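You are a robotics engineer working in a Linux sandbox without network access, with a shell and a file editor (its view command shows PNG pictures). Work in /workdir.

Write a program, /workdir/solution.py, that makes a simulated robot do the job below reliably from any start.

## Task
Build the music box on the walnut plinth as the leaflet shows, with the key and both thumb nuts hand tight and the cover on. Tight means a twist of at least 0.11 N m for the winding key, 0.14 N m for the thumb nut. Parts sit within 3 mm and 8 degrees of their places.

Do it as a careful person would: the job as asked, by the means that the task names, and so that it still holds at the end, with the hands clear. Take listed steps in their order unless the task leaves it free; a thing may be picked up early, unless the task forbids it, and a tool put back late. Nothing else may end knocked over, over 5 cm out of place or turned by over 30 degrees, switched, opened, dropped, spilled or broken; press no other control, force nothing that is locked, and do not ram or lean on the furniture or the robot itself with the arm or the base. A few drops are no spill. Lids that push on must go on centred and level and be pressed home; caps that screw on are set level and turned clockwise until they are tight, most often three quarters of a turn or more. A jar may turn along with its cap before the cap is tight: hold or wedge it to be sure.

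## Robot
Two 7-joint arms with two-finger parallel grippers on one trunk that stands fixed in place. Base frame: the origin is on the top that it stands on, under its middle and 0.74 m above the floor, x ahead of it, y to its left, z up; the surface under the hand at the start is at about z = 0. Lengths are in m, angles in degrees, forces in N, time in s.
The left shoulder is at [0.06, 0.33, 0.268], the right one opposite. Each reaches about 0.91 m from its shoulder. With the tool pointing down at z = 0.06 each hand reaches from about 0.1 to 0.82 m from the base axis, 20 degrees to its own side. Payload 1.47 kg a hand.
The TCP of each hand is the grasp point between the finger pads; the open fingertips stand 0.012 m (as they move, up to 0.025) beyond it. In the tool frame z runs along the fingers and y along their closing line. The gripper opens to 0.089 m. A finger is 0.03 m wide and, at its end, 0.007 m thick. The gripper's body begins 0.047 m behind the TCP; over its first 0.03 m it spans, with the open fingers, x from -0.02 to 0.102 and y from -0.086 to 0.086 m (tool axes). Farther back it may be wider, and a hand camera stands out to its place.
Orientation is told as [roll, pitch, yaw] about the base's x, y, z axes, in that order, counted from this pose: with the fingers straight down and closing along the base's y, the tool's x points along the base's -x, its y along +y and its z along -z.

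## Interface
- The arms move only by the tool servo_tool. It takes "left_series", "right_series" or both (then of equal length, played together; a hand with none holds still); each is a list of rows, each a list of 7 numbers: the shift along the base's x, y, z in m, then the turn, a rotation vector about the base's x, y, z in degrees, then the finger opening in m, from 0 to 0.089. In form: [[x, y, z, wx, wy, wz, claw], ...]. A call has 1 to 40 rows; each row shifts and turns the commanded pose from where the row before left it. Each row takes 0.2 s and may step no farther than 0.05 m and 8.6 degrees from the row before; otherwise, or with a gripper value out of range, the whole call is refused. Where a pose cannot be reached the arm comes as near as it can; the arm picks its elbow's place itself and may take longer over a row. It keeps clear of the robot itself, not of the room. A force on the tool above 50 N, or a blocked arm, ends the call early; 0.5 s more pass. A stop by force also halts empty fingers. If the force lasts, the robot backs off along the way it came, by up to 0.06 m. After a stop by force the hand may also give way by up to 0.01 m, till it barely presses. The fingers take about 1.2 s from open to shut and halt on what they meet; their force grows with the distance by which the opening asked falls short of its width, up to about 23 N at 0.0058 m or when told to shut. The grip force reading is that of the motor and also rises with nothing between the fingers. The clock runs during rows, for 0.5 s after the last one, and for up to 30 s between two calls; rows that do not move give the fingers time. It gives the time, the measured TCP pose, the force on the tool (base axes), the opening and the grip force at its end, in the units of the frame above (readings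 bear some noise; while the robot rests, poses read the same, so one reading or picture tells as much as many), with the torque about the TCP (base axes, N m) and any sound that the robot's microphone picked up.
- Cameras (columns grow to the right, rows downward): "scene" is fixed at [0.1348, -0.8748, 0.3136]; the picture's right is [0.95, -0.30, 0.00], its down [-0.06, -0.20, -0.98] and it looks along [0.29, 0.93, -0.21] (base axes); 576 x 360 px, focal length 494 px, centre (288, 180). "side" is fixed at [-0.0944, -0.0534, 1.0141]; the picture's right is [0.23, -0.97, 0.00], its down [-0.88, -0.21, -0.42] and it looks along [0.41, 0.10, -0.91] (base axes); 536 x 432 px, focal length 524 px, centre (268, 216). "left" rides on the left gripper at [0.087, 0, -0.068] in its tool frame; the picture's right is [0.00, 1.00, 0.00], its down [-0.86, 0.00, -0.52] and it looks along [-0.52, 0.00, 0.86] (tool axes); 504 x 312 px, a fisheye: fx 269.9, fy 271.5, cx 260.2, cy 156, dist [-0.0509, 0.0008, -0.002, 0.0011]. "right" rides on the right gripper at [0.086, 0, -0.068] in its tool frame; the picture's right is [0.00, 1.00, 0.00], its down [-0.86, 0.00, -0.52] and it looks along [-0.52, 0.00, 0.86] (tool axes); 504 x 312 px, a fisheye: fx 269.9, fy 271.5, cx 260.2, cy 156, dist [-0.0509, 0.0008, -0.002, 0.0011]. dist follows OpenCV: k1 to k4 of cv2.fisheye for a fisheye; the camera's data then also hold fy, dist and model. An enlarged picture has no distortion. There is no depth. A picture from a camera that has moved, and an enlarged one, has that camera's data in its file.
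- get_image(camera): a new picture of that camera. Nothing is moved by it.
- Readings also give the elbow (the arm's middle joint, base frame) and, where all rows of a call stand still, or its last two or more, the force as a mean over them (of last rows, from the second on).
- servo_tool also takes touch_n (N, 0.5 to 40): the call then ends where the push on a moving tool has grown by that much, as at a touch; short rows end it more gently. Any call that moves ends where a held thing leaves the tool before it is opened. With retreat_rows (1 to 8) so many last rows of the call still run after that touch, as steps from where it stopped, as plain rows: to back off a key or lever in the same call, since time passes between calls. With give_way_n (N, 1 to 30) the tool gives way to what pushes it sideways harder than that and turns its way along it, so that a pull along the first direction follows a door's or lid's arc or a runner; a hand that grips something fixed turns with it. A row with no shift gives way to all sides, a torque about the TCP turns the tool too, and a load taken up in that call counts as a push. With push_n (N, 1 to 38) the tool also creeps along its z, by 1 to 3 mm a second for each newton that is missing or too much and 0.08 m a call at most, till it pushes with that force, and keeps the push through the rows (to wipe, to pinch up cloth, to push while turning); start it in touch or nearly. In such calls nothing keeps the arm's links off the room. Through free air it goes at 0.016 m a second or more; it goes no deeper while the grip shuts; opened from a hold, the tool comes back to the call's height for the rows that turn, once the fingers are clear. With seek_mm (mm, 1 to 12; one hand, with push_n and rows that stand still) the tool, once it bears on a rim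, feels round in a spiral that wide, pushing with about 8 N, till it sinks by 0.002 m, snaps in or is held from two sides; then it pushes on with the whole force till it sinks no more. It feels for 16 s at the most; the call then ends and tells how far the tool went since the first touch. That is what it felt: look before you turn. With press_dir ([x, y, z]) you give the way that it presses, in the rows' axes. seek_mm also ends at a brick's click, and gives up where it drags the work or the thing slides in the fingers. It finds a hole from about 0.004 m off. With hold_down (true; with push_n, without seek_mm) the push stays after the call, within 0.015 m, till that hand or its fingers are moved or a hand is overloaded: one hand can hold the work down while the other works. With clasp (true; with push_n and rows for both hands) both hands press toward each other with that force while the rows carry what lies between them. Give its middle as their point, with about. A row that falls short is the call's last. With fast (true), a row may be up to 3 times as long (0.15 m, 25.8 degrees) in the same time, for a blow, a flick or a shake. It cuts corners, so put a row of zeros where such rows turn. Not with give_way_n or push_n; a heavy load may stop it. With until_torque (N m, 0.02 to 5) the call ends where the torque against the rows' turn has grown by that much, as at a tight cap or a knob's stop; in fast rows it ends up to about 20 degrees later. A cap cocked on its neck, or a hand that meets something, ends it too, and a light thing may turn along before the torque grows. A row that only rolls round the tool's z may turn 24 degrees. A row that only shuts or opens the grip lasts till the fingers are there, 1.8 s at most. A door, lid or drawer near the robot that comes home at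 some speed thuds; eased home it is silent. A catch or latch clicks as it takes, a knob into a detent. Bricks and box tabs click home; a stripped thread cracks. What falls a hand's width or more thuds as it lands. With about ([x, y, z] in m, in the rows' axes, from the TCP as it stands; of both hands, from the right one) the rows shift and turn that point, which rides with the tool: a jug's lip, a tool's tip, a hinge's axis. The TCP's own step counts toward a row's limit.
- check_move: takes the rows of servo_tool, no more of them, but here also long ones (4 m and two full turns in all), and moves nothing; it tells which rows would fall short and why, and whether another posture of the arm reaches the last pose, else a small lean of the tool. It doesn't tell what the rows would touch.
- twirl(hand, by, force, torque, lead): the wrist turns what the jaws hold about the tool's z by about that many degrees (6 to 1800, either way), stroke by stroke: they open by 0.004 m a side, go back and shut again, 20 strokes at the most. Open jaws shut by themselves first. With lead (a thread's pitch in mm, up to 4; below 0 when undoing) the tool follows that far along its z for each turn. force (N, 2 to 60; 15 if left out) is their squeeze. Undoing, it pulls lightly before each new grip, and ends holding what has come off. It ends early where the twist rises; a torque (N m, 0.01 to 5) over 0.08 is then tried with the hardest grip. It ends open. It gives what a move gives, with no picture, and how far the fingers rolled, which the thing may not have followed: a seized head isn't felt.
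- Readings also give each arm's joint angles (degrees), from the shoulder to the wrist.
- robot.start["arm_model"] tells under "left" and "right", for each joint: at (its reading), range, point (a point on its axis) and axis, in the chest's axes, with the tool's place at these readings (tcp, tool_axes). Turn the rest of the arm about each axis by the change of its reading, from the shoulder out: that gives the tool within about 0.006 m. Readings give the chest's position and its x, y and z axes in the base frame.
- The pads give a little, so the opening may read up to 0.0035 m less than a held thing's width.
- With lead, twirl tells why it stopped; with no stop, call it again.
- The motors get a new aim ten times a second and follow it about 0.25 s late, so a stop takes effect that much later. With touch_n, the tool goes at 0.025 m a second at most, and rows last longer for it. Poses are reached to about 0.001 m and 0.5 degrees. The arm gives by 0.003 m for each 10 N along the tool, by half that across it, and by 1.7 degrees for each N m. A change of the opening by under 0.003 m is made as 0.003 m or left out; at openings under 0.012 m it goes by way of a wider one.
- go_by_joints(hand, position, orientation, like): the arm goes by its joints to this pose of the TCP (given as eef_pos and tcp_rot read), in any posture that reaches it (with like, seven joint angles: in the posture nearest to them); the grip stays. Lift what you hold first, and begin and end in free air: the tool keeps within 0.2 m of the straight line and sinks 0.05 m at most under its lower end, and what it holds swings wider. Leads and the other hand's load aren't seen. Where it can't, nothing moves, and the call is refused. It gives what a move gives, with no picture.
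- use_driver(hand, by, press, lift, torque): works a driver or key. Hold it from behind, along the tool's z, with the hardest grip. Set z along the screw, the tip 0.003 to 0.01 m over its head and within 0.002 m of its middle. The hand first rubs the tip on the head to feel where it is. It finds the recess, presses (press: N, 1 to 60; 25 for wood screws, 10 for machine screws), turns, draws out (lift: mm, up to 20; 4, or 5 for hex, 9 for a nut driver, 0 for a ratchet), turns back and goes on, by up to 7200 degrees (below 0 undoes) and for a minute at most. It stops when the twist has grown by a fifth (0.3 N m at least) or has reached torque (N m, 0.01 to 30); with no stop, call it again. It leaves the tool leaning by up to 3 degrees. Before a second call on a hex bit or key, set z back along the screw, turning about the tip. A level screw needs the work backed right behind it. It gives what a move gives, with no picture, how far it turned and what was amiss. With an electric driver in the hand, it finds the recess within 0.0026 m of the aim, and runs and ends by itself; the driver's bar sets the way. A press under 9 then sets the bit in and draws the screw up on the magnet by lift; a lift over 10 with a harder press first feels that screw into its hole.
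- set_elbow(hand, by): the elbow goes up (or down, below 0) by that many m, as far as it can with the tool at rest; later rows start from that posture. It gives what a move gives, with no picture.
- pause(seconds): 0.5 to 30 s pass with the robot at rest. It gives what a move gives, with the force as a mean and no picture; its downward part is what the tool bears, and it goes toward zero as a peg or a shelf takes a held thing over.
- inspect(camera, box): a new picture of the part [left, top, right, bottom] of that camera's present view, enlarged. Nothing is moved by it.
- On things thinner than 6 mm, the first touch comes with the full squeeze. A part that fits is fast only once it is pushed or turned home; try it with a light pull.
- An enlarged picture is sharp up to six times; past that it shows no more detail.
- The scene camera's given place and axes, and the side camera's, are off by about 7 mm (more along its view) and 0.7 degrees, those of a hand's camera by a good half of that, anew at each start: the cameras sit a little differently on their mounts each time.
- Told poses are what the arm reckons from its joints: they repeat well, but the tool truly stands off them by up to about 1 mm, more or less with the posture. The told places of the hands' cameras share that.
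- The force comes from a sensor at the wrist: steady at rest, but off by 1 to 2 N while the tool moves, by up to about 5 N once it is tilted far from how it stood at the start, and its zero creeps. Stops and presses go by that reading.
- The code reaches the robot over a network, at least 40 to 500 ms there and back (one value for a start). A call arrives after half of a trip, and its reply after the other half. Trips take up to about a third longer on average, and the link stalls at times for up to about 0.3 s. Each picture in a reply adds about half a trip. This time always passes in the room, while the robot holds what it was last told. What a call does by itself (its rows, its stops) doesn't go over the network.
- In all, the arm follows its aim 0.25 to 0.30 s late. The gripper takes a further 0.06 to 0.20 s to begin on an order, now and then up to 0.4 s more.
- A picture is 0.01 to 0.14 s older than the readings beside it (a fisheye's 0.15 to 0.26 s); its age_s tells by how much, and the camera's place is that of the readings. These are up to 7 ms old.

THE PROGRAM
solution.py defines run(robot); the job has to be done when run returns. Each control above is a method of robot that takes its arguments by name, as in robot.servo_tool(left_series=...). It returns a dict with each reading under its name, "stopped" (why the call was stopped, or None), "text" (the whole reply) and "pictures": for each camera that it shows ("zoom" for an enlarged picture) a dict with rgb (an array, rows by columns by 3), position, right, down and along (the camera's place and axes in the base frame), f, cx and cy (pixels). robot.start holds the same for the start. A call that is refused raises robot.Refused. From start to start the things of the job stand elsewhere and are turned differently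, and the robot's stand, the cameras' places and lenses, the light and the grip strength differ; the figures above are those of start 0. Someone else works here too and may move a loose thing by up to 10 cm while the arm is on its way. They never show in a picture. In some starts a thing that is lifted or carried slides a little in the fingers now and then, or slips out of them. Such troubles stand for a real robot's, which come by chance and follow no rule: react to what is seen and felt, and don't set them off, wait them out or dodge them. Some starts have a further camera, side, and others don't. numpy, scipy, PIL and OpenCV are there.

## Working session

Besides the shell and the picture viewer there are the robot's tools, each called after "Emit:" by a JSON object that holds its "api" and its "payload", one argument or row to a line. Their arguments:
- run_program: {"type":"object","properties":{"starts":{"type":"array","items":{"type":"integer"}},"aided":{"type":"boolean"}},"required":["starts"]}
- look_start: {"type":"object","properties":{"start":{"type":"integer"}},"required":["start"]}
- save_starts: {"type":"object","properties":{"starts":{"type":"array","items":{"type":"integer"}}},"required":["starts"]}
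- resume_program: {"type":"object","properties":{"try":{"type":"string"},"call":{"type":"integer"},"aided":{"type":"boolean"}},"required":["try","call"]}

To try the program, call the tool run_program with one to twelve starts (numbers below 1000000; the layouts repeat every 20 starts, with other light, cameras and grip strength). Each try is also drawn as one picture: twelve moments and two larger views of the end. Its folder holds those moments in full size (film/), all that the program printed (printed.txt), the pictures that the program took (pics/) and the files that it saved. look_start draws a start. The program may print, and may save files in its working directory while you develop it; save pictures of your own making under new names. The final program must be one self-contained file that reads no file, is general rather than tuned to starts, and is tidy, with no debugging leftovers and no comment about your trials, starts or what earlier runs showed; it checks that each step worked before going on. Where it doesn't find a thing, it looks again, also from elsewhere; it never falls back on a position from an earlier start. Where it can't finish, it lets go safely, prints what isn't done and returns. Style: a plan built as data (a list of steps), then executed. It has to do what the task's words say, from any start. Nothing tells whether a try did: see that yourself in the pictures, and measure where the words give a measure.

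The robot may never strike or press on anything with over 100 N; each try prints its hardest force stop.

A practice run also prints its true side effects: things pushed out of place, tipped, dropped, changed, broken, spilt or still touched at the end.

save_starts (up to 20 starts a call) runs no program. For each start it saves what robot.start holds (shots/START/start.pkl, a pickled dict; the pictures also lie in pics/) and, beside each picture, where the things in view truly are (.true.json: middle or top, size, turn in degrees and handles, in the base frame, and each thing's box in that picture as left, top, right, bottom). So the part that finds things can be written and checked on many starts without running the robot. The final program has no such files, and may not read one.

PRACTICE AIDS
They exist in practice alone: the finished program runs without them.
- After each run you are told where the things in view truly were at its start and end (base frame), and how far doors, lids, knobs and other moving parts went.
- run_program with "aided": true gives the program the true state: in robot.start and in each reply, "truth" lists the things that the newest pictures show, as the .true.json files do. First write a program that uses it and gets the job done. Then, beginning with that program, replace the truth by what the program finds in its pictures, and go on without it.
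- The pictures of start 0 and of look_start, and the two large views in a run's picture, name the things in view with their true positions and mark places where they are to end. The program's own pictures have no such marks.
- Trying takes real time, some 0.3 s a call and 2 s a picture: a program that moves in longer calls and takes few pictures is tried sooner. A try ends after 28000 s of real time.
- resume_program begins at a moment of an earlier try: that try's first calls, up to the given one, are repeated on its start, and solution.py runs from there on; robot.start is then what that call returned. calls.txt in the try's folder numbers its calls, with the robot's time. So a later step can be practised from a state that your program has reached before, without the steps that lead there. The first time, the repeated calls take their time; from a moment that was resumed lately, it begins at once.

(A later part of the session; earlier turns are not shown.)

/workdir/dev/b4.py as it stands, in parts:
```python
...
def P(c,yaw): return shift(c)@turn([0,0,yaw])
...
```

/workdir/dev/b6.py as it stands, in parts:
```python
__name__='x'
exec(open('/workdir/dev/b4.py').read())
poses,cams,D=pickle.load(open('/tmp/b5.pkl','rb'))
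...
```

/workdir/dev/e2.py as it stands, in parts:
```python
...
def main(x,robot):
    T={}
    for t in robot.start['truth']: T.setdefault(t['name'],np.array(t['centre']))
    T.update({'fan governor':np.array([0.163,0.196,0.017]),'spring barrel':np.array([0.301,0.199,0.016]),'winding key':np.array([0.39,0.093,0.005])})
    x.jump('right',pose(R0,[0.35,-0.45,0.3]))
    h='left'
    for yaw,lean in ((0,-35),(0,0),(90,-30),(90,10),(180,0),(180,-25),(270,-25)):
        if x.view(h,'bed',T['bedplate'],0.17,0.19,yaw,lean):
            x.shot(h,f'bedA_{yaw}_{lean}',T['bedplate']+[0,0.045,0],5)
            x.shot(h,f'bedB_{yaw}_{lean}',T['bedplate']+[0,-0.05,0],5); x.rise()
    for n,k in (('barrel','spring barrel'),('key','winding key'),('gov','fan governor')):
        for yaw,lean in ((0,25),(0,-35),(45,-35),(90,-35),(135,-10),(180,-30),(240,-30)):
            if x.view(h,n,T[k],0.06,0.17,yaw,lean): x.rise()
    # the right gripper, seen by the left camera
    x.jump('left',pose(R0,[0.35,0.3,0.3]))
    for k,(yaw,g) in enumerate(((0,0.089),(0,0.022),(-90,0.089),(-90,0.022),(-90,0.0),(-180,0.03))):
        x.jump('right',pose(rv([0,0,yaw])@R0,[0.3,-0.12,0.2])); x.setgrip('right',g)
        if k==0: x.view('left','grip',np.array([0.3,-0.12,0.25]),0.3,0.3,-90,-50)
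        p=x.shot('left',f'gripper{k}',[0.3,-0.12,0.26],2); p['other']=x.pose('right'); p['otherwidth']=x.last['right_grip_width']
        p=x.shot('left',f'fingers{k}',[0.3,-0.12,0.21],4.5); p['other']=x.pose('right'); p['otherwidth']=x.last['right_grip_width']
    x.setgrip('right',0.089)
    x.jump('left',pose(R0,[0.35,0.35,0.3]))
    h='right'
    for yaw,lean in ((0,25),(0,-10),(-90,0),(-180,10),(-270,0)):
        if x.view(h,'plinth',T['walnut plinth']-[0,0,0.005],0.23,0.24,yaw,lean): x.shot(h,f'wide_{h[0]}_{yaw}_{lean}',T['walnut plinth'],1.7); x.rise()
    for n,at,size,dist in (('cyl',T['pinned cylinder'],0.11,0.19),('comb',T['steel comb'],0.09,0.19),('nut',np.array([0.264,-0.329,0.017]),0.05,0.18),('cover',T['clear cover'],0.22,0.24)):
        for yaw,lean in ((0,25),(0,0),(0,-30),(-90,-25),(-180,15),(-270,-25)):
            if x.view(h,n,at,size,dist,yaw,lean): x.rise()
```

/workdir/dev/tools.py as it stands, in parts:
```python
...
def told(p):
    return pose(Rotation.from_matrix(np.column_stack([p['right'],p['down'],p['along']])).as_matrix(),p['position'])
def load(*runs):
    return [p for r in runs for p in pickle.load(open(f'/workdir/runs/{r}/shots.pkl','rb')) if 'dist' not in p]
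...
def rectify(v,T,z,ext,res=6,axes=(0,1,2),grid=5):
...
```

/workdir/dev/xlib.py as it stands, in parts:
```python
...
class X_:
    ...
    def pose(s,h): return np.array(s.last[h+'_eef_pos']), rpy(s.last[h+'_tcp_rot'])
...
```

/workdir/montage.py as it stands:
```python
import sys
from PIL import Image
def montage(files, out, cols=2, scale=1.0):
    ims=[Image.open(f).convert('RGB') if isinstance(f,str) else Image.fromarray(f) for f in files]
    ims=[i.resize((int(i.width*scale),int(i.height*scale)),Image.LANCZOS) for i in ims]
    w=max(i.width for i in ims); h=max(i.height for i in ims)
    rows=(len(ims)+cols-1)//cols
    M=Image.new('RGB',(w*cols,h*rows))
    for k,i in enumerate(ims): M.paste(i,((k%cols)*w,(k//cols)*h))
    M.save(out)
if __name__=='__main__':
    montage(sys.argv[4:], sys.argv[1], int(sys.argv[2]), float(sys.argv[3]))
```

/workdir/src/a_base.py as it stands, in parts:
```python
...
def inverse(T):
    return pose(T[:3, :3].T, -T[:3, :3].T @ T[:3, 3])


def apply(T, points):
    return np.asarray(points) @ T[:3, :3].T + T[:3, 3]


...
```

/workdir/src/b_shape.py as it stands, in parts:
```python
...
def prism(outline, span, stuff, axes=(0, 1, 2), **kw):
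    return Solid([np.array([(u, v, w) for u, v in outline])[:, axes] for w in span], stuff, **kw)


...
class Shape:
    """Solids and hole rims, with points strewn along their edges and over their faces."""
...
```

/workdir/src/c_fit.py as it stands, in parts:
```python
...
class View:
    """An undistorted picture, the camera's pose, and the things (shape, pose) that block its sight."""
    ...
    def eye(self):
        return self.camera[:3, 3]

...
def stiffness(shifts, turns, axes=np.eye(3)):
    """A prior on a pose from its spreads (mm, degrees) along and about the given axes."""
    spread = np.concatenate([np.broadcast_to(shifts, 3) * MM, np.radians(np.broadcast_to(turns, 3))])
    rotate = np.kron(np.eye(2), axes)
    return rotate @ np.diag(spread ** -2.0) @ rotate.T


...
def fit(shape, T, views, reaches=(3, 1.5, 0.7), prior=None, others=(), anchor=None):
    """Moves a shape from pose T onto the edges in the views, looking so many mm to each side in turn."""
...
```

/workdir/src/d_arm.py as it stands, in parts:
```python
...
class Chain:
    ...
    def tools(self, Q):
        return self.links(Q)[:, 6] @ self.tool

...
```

View /tmp/m.png

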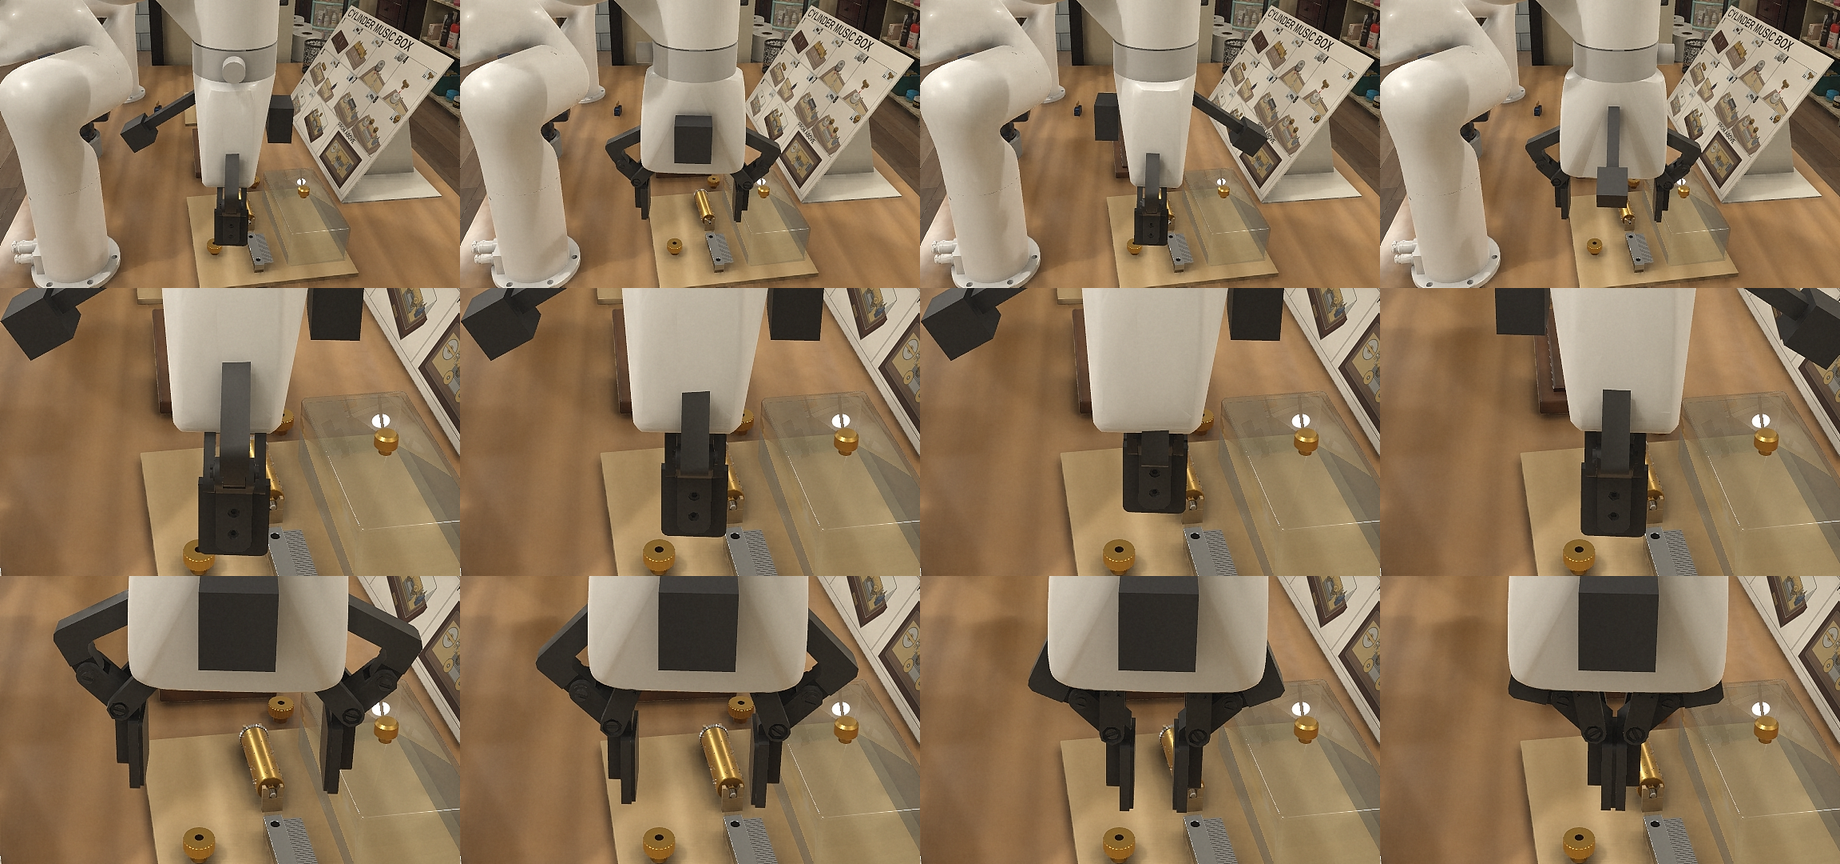

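View /tmp/m2.png

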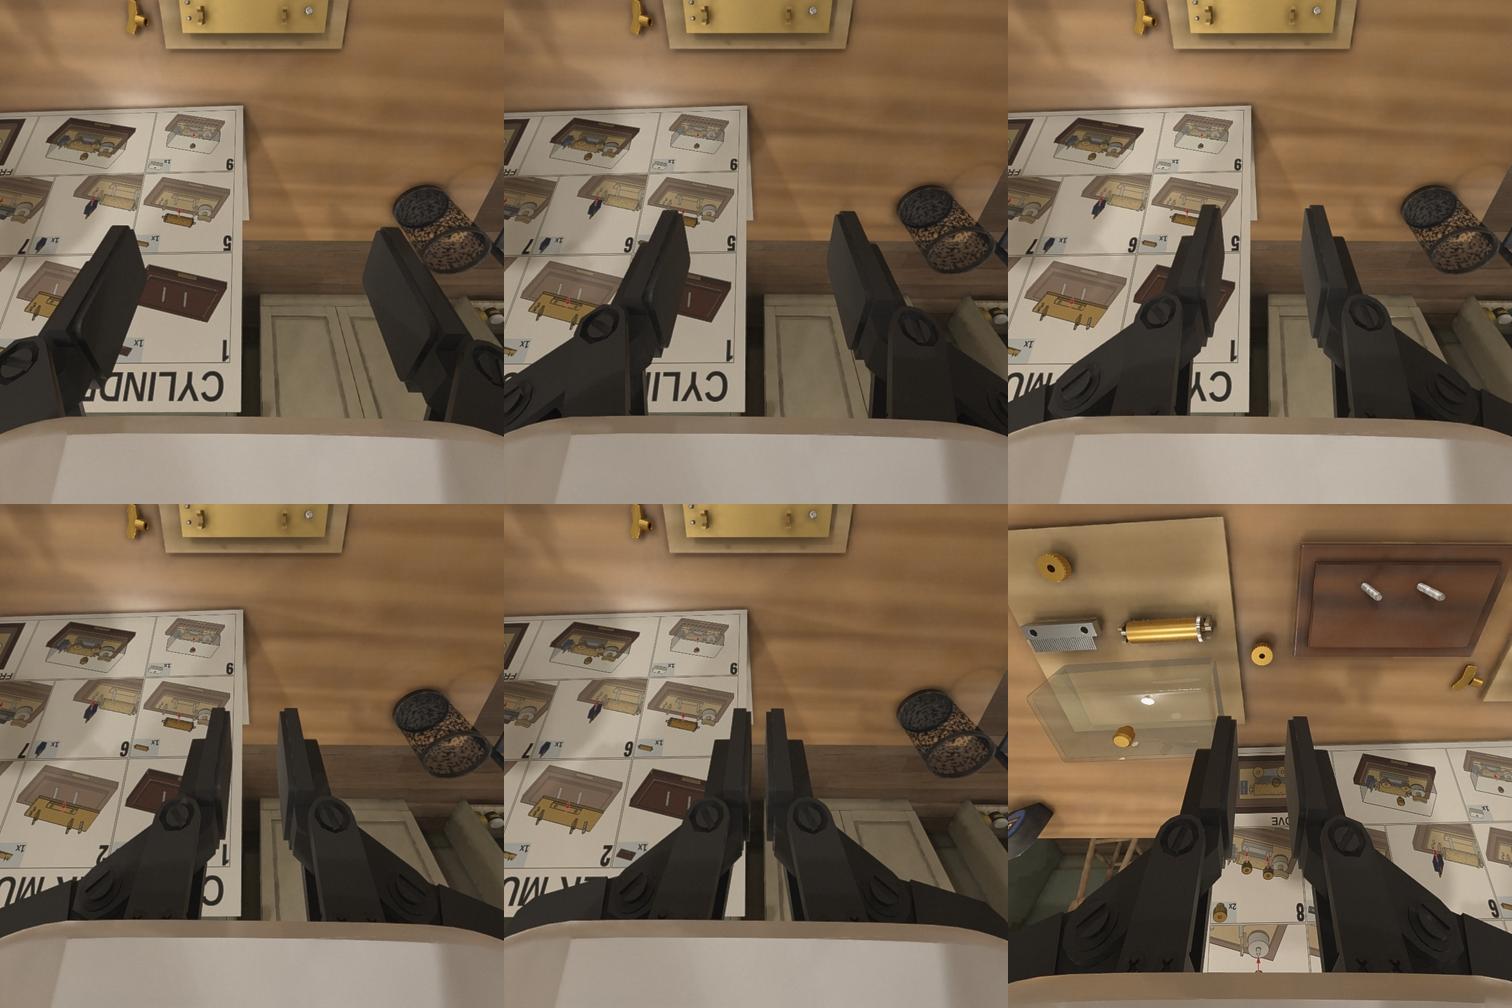

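```bash
cd /workdir; cat > dev/b7.py <<'EOF'
exec(open('/workdir/dev/tools.py').read())
S=load('008_start15'); poses,cams,D=pickle.load(open('/tmp/b5.pkl','rb'))
def tip(w): return np.interp(w,[0,6,14,22,33,45,58,70,89],[24.4,24.7,25,25,24.6,23.7,21.4,18.9,12])
def rr(x,z0,z1,r): return [(sx*(x-r)+r*np.cos(b+k*np.pi/2),(z1-r if sy>0 else z0+r)+r*np.sin(b+k*np.pi/2)) for k,(sx,sy) in enumerate(((1,1),(-1,1),(-1,-1),(1,-1))) for b in np.radians([0,30,60,90])]
def fingers(w):
    t=tip(w)
    return Shape([prism(rr(15,t-38,t,3),(s*w/2,s*(w/2+6)),'black',axes=(0,2,1),round_sides=True) for s in(1,-1)],spacing=.7)
G={p['name']:p for p in S}
def tool(p): return pose(p['tcp'][1],p['tcp'][0])
# scene camera: find the shift that makes the fingers fit
sc=[p for p in S if p['name'][0]=='f']
best=None
off=np.eye(4)
for name in ['f1_89','f0_34','f1_58','f3_58']:
    p=G[name]; v=View(p,told(p)); T=fit(fingers(p['width']*1e3),tool(p),[v],(8,6,4,3,2,1),prior=stiffness(8,0.3))
    print(name,(T[:3,3]-tool(p)[:3,3])*1e3)
    if name=='f1_58': off=tool(p)@inverse(T)
def V(n):
    p=G[n]; return View(p,off@told(p) if p['hand']=='scene' else told(p)@cams[p['hand']]),tool(p)
ims=[rectify(*V('f1_89'),-15,(-90,90,-70,30),res=5,axes=(2,0,1))[::-1],rectify(*V('f1_20'),-15,(-90,90,-70,30),res=5,axes=(2,0,1))[::-1],
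  rectify(*V('g0'),0,(-80,120,-190,30),res=3,axes=(0,2,1),grid=10)[::-1],rectify(*V('g1'),0,(-100,100,-190,30),res=3,axes=(2,0,1),grid=10)[::-1],
  rectify(*V('own_l_60'),30,(-25,25,-30,30),res=9,axes=(0,2,1))[::-1],rectify(*V('own_l_20'),15,(-45,45,-40,30),res=8,axes=(2,0,1))[::-1]]
montage([i[::-1] for i in ims],'/tmp/m2.png',2,1)
EOF
time python3 dev/b7.py
```

```text
f1_89 [ 2.856  3.802 -3.323]
f0_34 [  0.155 -16.45    8.33 ]
f1_58 [ 1.849 -3.353 -4.121]
f3_58 [ 2.868  3.987 -3.305]
real	0m2.143s
user	0m2.015s
sys	0m0.251s
```

View /tmp/m2.png

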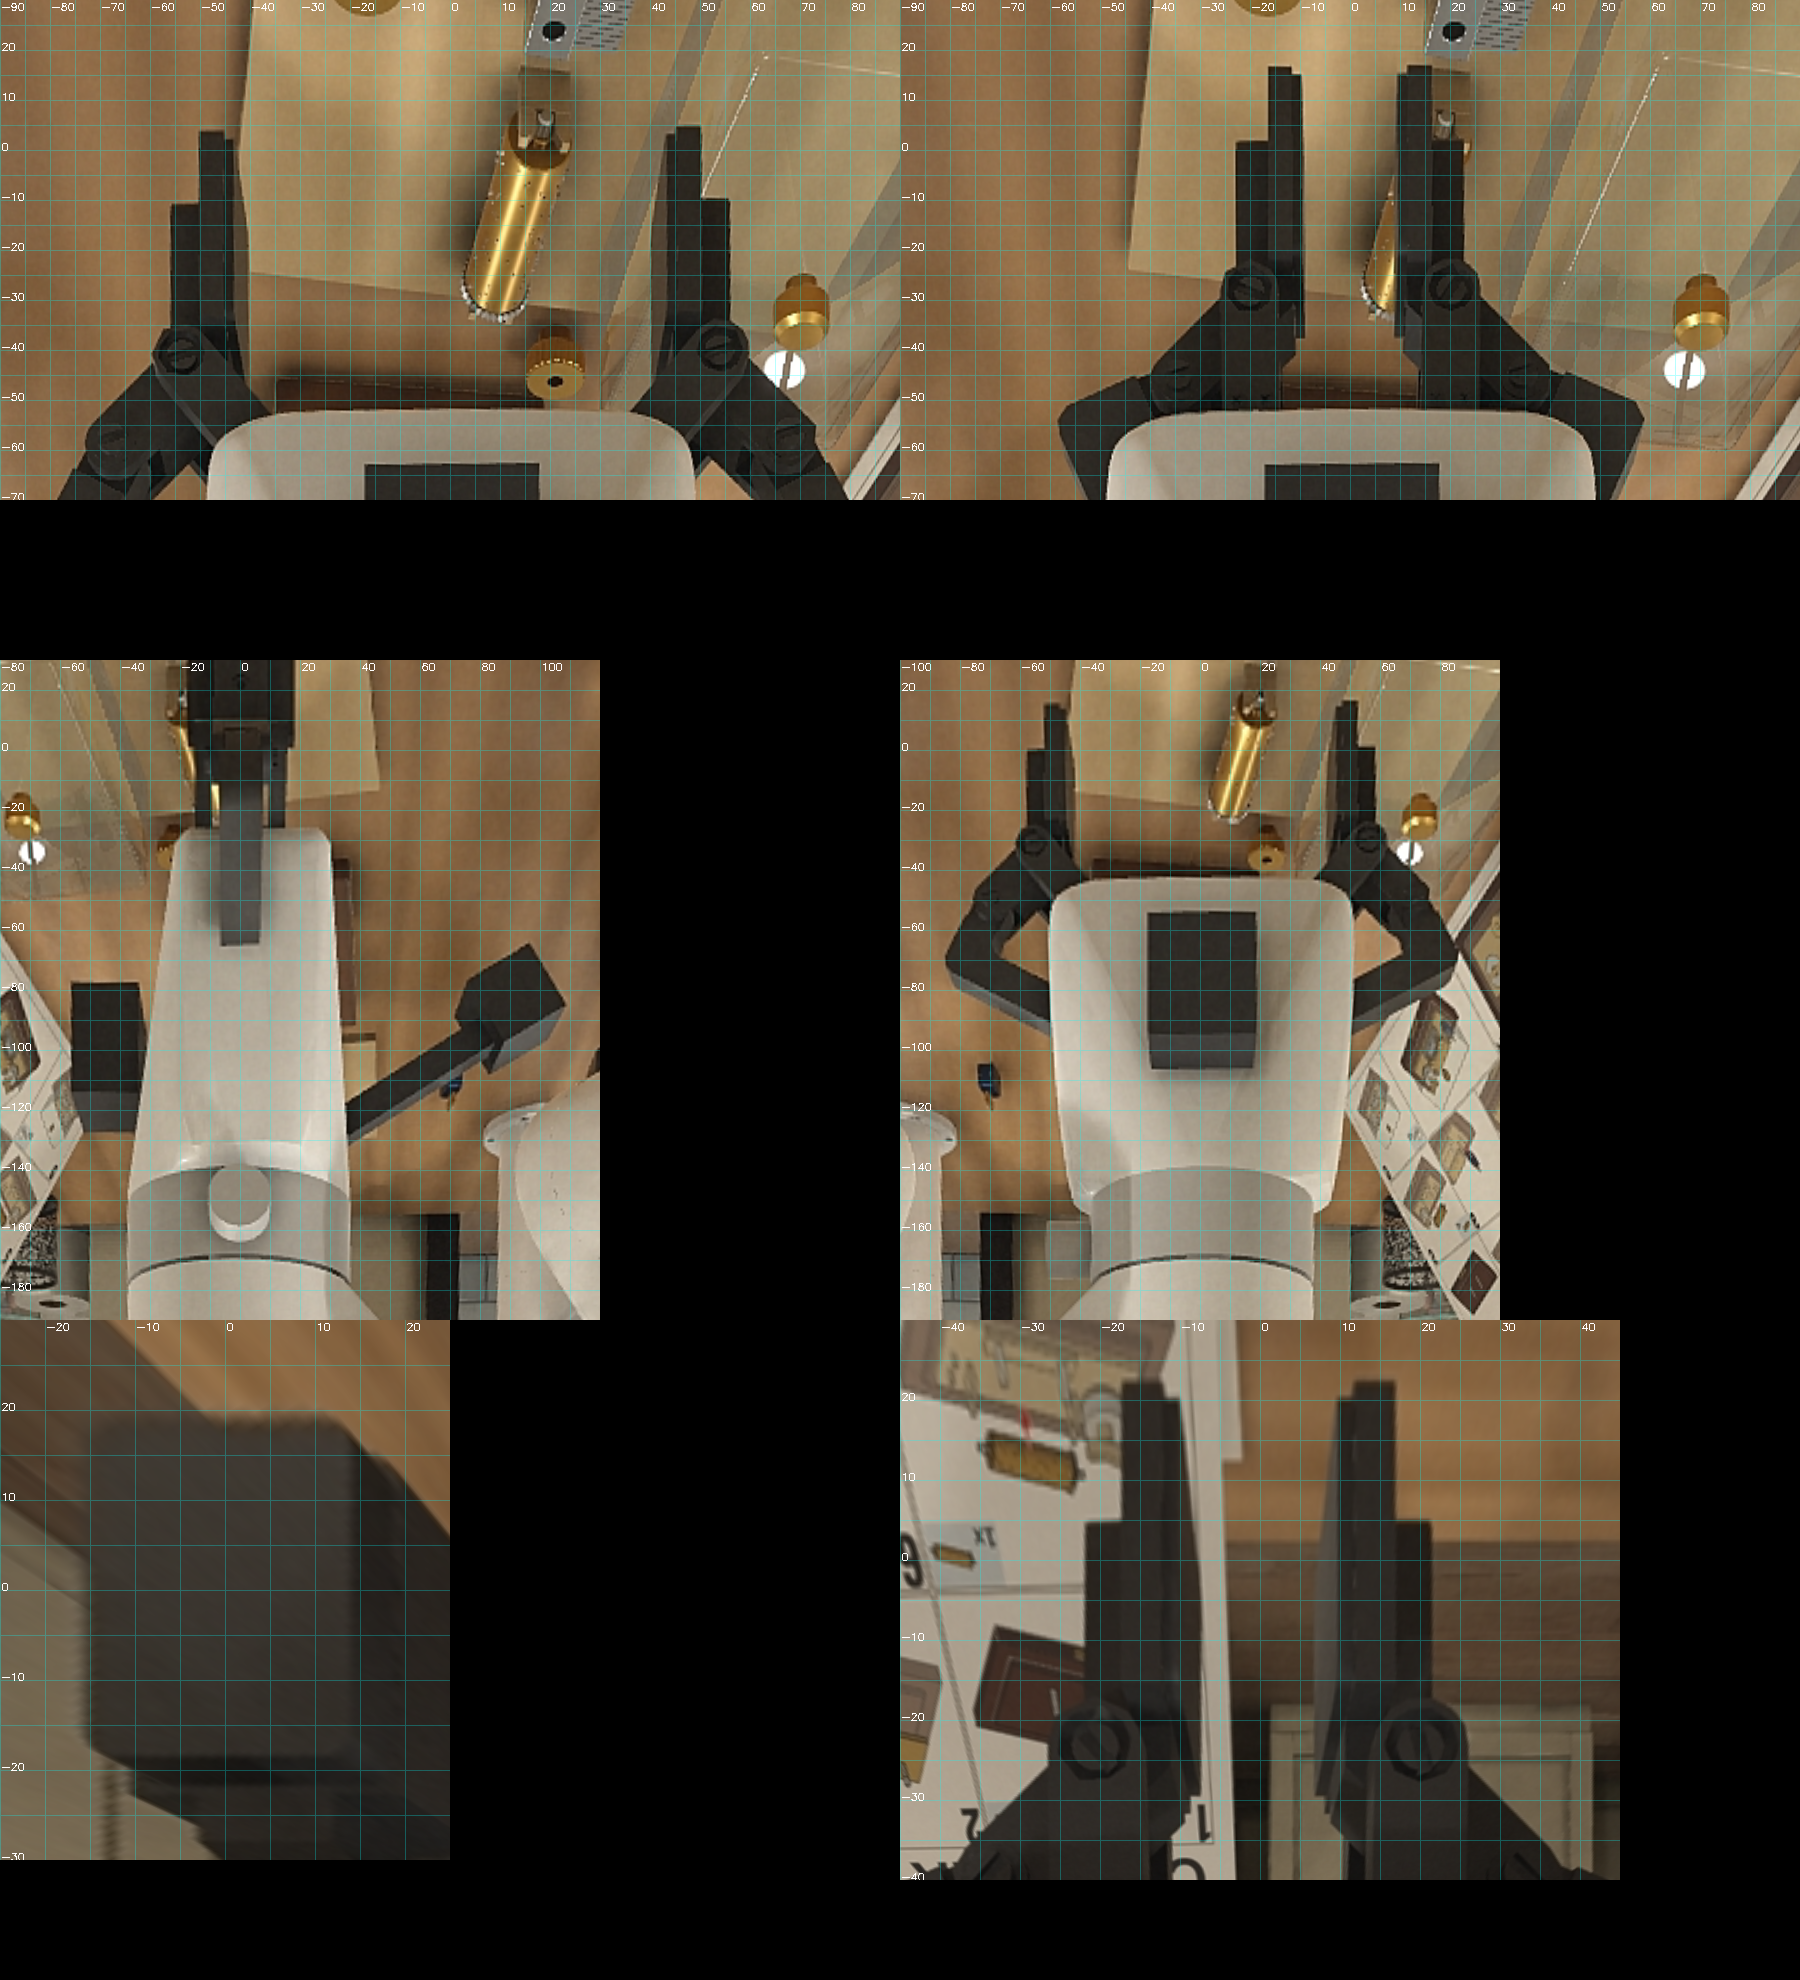

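```bash
cd /workdir; cat > dev/b8.py <<'EOF'
__name__='x'
exec(open('/workdir/dev/b4.py').read())
poses,cams,D=pickle.load(open('/tmp/b5.pkl','rb'))
def truth(s):
    out={}
    for f in glob.glob(f'/workdir/shots/{s}/pics/*.true.json'):
        for t in json.load(open(f))['things']:
            out[t['name'],tuple(t['centre'])]=t
    return list(out.values())
for s in range(20):
    T=truth(s); g=lambda n:[t for t in T if t['name']==n]
    line=f'{s:2d} '
    for b,ps in(('movement board',('bedplate','winding key','spring barrel','fan governor')),('cover board',('steel comb','pinned cylinder','clear cover'))):
        if not g(b): line+=' none'; continue
        B=g(b)[0]; F=inverse(P([*B['centre'][:2],0],B['yaw']))
        line+=f" |{B['yaw']:.0f}"
        for p in ps:
            for t in g(p): line+=f" {p.split()[-1][:3]}{np.round(apply(F,t['centre'])*1e3).astype(int).tolist()}y{(t['yaw']-B['yaw']+180)%360-180:.0f}t{t['tilt']}".replace(', ',',')
    print(line)
def V(name):
    p=[p for p in S if p['name']==name][0]; return View(p,told(p)@cams[p['hand']])
MB=P([.325,.22,.0007],-90); CB=P([.347,-.284,.0007],-87)
ims=[rectify(V('bed_l_180_0'),MB,8,(-110,110,-105,105),res=4,grid=10),rectify(V('bed_l_180_-25'),MB,85,(-110,110,-15,45),res=4,axes=(0,2,1)),
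 rectify(V('cover_r_-180_15'),CB,8,(-120,120,-125,125),res=3.4,grid=10),rectify(V('cyl_r_-90_-25'),CB,-87,(-60,10,-5,45),res=10,axes=(2,0,1))]
montage(ims,'/tmp/m2.png',2,1)
EOF
time python3 dev/b8.py
```

```text
 0  |-90 bed[13,79,25]y104t7 key[62,-75,13]y34t106 bar[-72,-107,13]y-136t18 gov[-139,-115,17]y173t0 |-90 com[58,-21,21]y0t0 cyl[-45,-22,24]y0t0 cov[8,72,47]y179t0
 1  |-90 bed[14,70,32]y-18t0 key[78,-20,13]y100t105 bar[-66,-130,8]y-75t0 gov[-66,-45,25]y-37t0 |-86 com[58,-21,21]y0t0 cyl[-41,-54,19]y113t0 cov[0,62,47]y0t0
 2  |-90 bed[29,49,32]y-15t0 key[85,-32,13]y-173t106 bar[-133,-77,8]y98t0 gov[-5,-176,17]y114t0 |-93 com[57,-21,21]y0t0 cyl[-105,-72,19]y-113t0 cov[0,62,47]y0t0
 3  |-90 bed[33,46,32]y-157t0 key[66,-48,19]y0t0 bar[-114,-36,12]y22t16 gov[22,-185,17]y165t0 |-95 com[58,-21,21]y0t0 cyl[-73,-38,19]y-158t0 cov[76,127,44]y112t4
 4  |-90 bed[0,48,32]y0t0 key[116,-30,5]y58t105 bar[-115,-79,12]y-179t16 gov[-16,-136,17]y175t0 |-90 com[58,-21,21]y0t0 cyl[-45,-22,24]y0t0 cov[59,124,46]y64t4
 5  |-82 bed[0,48,32]y0t0 key[54,-82,13]y149t106 bar[-51,-30,16]y131t0 gov[-140,-149,17]y-19t0 |-90 com[57,-21,21]y0t0 cyl[-96,-65,19]y108t0 cov[0,62,47]y0t0
 6  |-90 bed[-5,4,23]y79t0 key[98,-93,12]y128t115 bar[-144,-49,8]y-162t0 gov[-113,-106,17]y4t0 |-90 com[58,-21,21]y0t0 cyl[-47,55,19]y-32t0 cov[92,101,45]y76t4
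 7  |-86 bed[-11,38,32]y-174t0 key[94,16,13]y153t105 bar[-60,-82,16]y34t0 gov[-132,-35,17]y-31t0 |-90 com[58,-21,21]y0t0 cyl[-134,-7,11]y-92t67 cov[0,62,47]y0t0
 8  |-90 bed[10,64,32]y20t0 key[105,-51,11]y127t122 bar[-48,-131,8]y56t0 gov[-61,-77,25]y2t0 |-90 com[58,-21,21]y0t0 cyl[-104,-63,19]y-135t0 cov[68,96,47]y-99t0
 9  |-86 bed[31,51,32]y9t0 key[56,-89,13]y101t105 bar[-111,-93,13]y153t19 gov[0,-48,25]y0t0 |-90 com[58,-21,21]y0t0 cyl[-73,28,19]y131t0 cov[75,126,43]y-11t5
10  |-90 bed[17,83,30]y29t15 key[42,-10,13]y2t106 bar[-60,-141,8]y127t0 gov[-125,-44,17]y145t0 |-90 com[58,-21,21]y0t0 cyl[-45,-22,24]y0t0 cov[74,113,45]y-144t4
11  |-90 bed[75,-89,24]y-67t6 key[138,58,5]y-157t105 bar[-47,-139,8]y-59t0 gov[-86,-33,25]y13t0 |-94 com[59,-21,21]y0t0 cyl[-102,-102,19]y72t0 cov[84,88,46]y-166t4
12  |-90 bed[19,55,32]y-36t0 key[51,-82,13]y21t105 bar[28,-172,8]y-24t0 gov[-65,-68,25]y179t0 |-90 com[58,-21,21]y0t0 cyl[-82,45,19]y119t0 cov[86,81,45]y-7t4
13  |-83 bed[-22,75,28]y117t11 key[68,6,13]y36t106 bar[-69,-79,16]y135t0 gov[-26,-140,17]y-174t0 |-89 com[58,-20,21]y0t0 cyl[-98,7,19]y28t0 cov[58,121,46]y65t5
14  |-90 bed[-22,50,30]y-173t5 key[120,79,5]y-55t105 bar[-120,-128,8]y126t0 gov[-22,-31,25]y-121t0 |-90 com[58,-21,21]y0t0 cyl[-45,-22,24]y0t0 cov[73,130,43]y165t5
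15  |-90 bed[0,48,32]y0t0 key[127,65,5]y75t105 bar[21,-24,16]y77t0 gov[24,-162,17]y77t0 |-87 com[58,-21,21]y0t0 cyl[-45,-23,24]y0t0 cov[-1,62,47]y0t0
16  |-86 bed[-6,72,26]y-59t7 key[90,-61,13]y40t105 bar[16,-179,8]y117t0 gov[-100,-119,7]y88t90 |-91 com[58,-21,21]y0t0 cyl[-160,-5,11]y-70t68 cov[71,123,46]y60t4
17  |-90 bed[-43,57,32]y71t12 key[66,-96,12]y-29t123 bar[-131,-101,8]y175t0 gov[-15,-135,17]y-118t0 |-91 com[57,-21,21]y0t0 cyl[-44,-101,19]y91t0 cov[0,62,47]y0t0
18  |-90 bed[15,72,28]y125t6 key[66,-48,19]y0t0 bar[-111,-140,8]y-57t0 gov[-132,-61,17]y-135t0 |-89 com[59,-21,21]y0t0 cyl[-44,-22,24]y0t0 cov[0,62,47]y0t0
19  |-90 bed[0,48,32]y0t0 key[109,56,8]y157t95 bar[-99,-19,16]y117t0 gov[42,-42,25]y115t0 |-90 com[58,-21,21]y0t0 cyl[-125,32,11]y-84t0 cov[46,91,47]y-89t0
real	0m1.779s
user	0m1.655s
sys	0m0.240s
```

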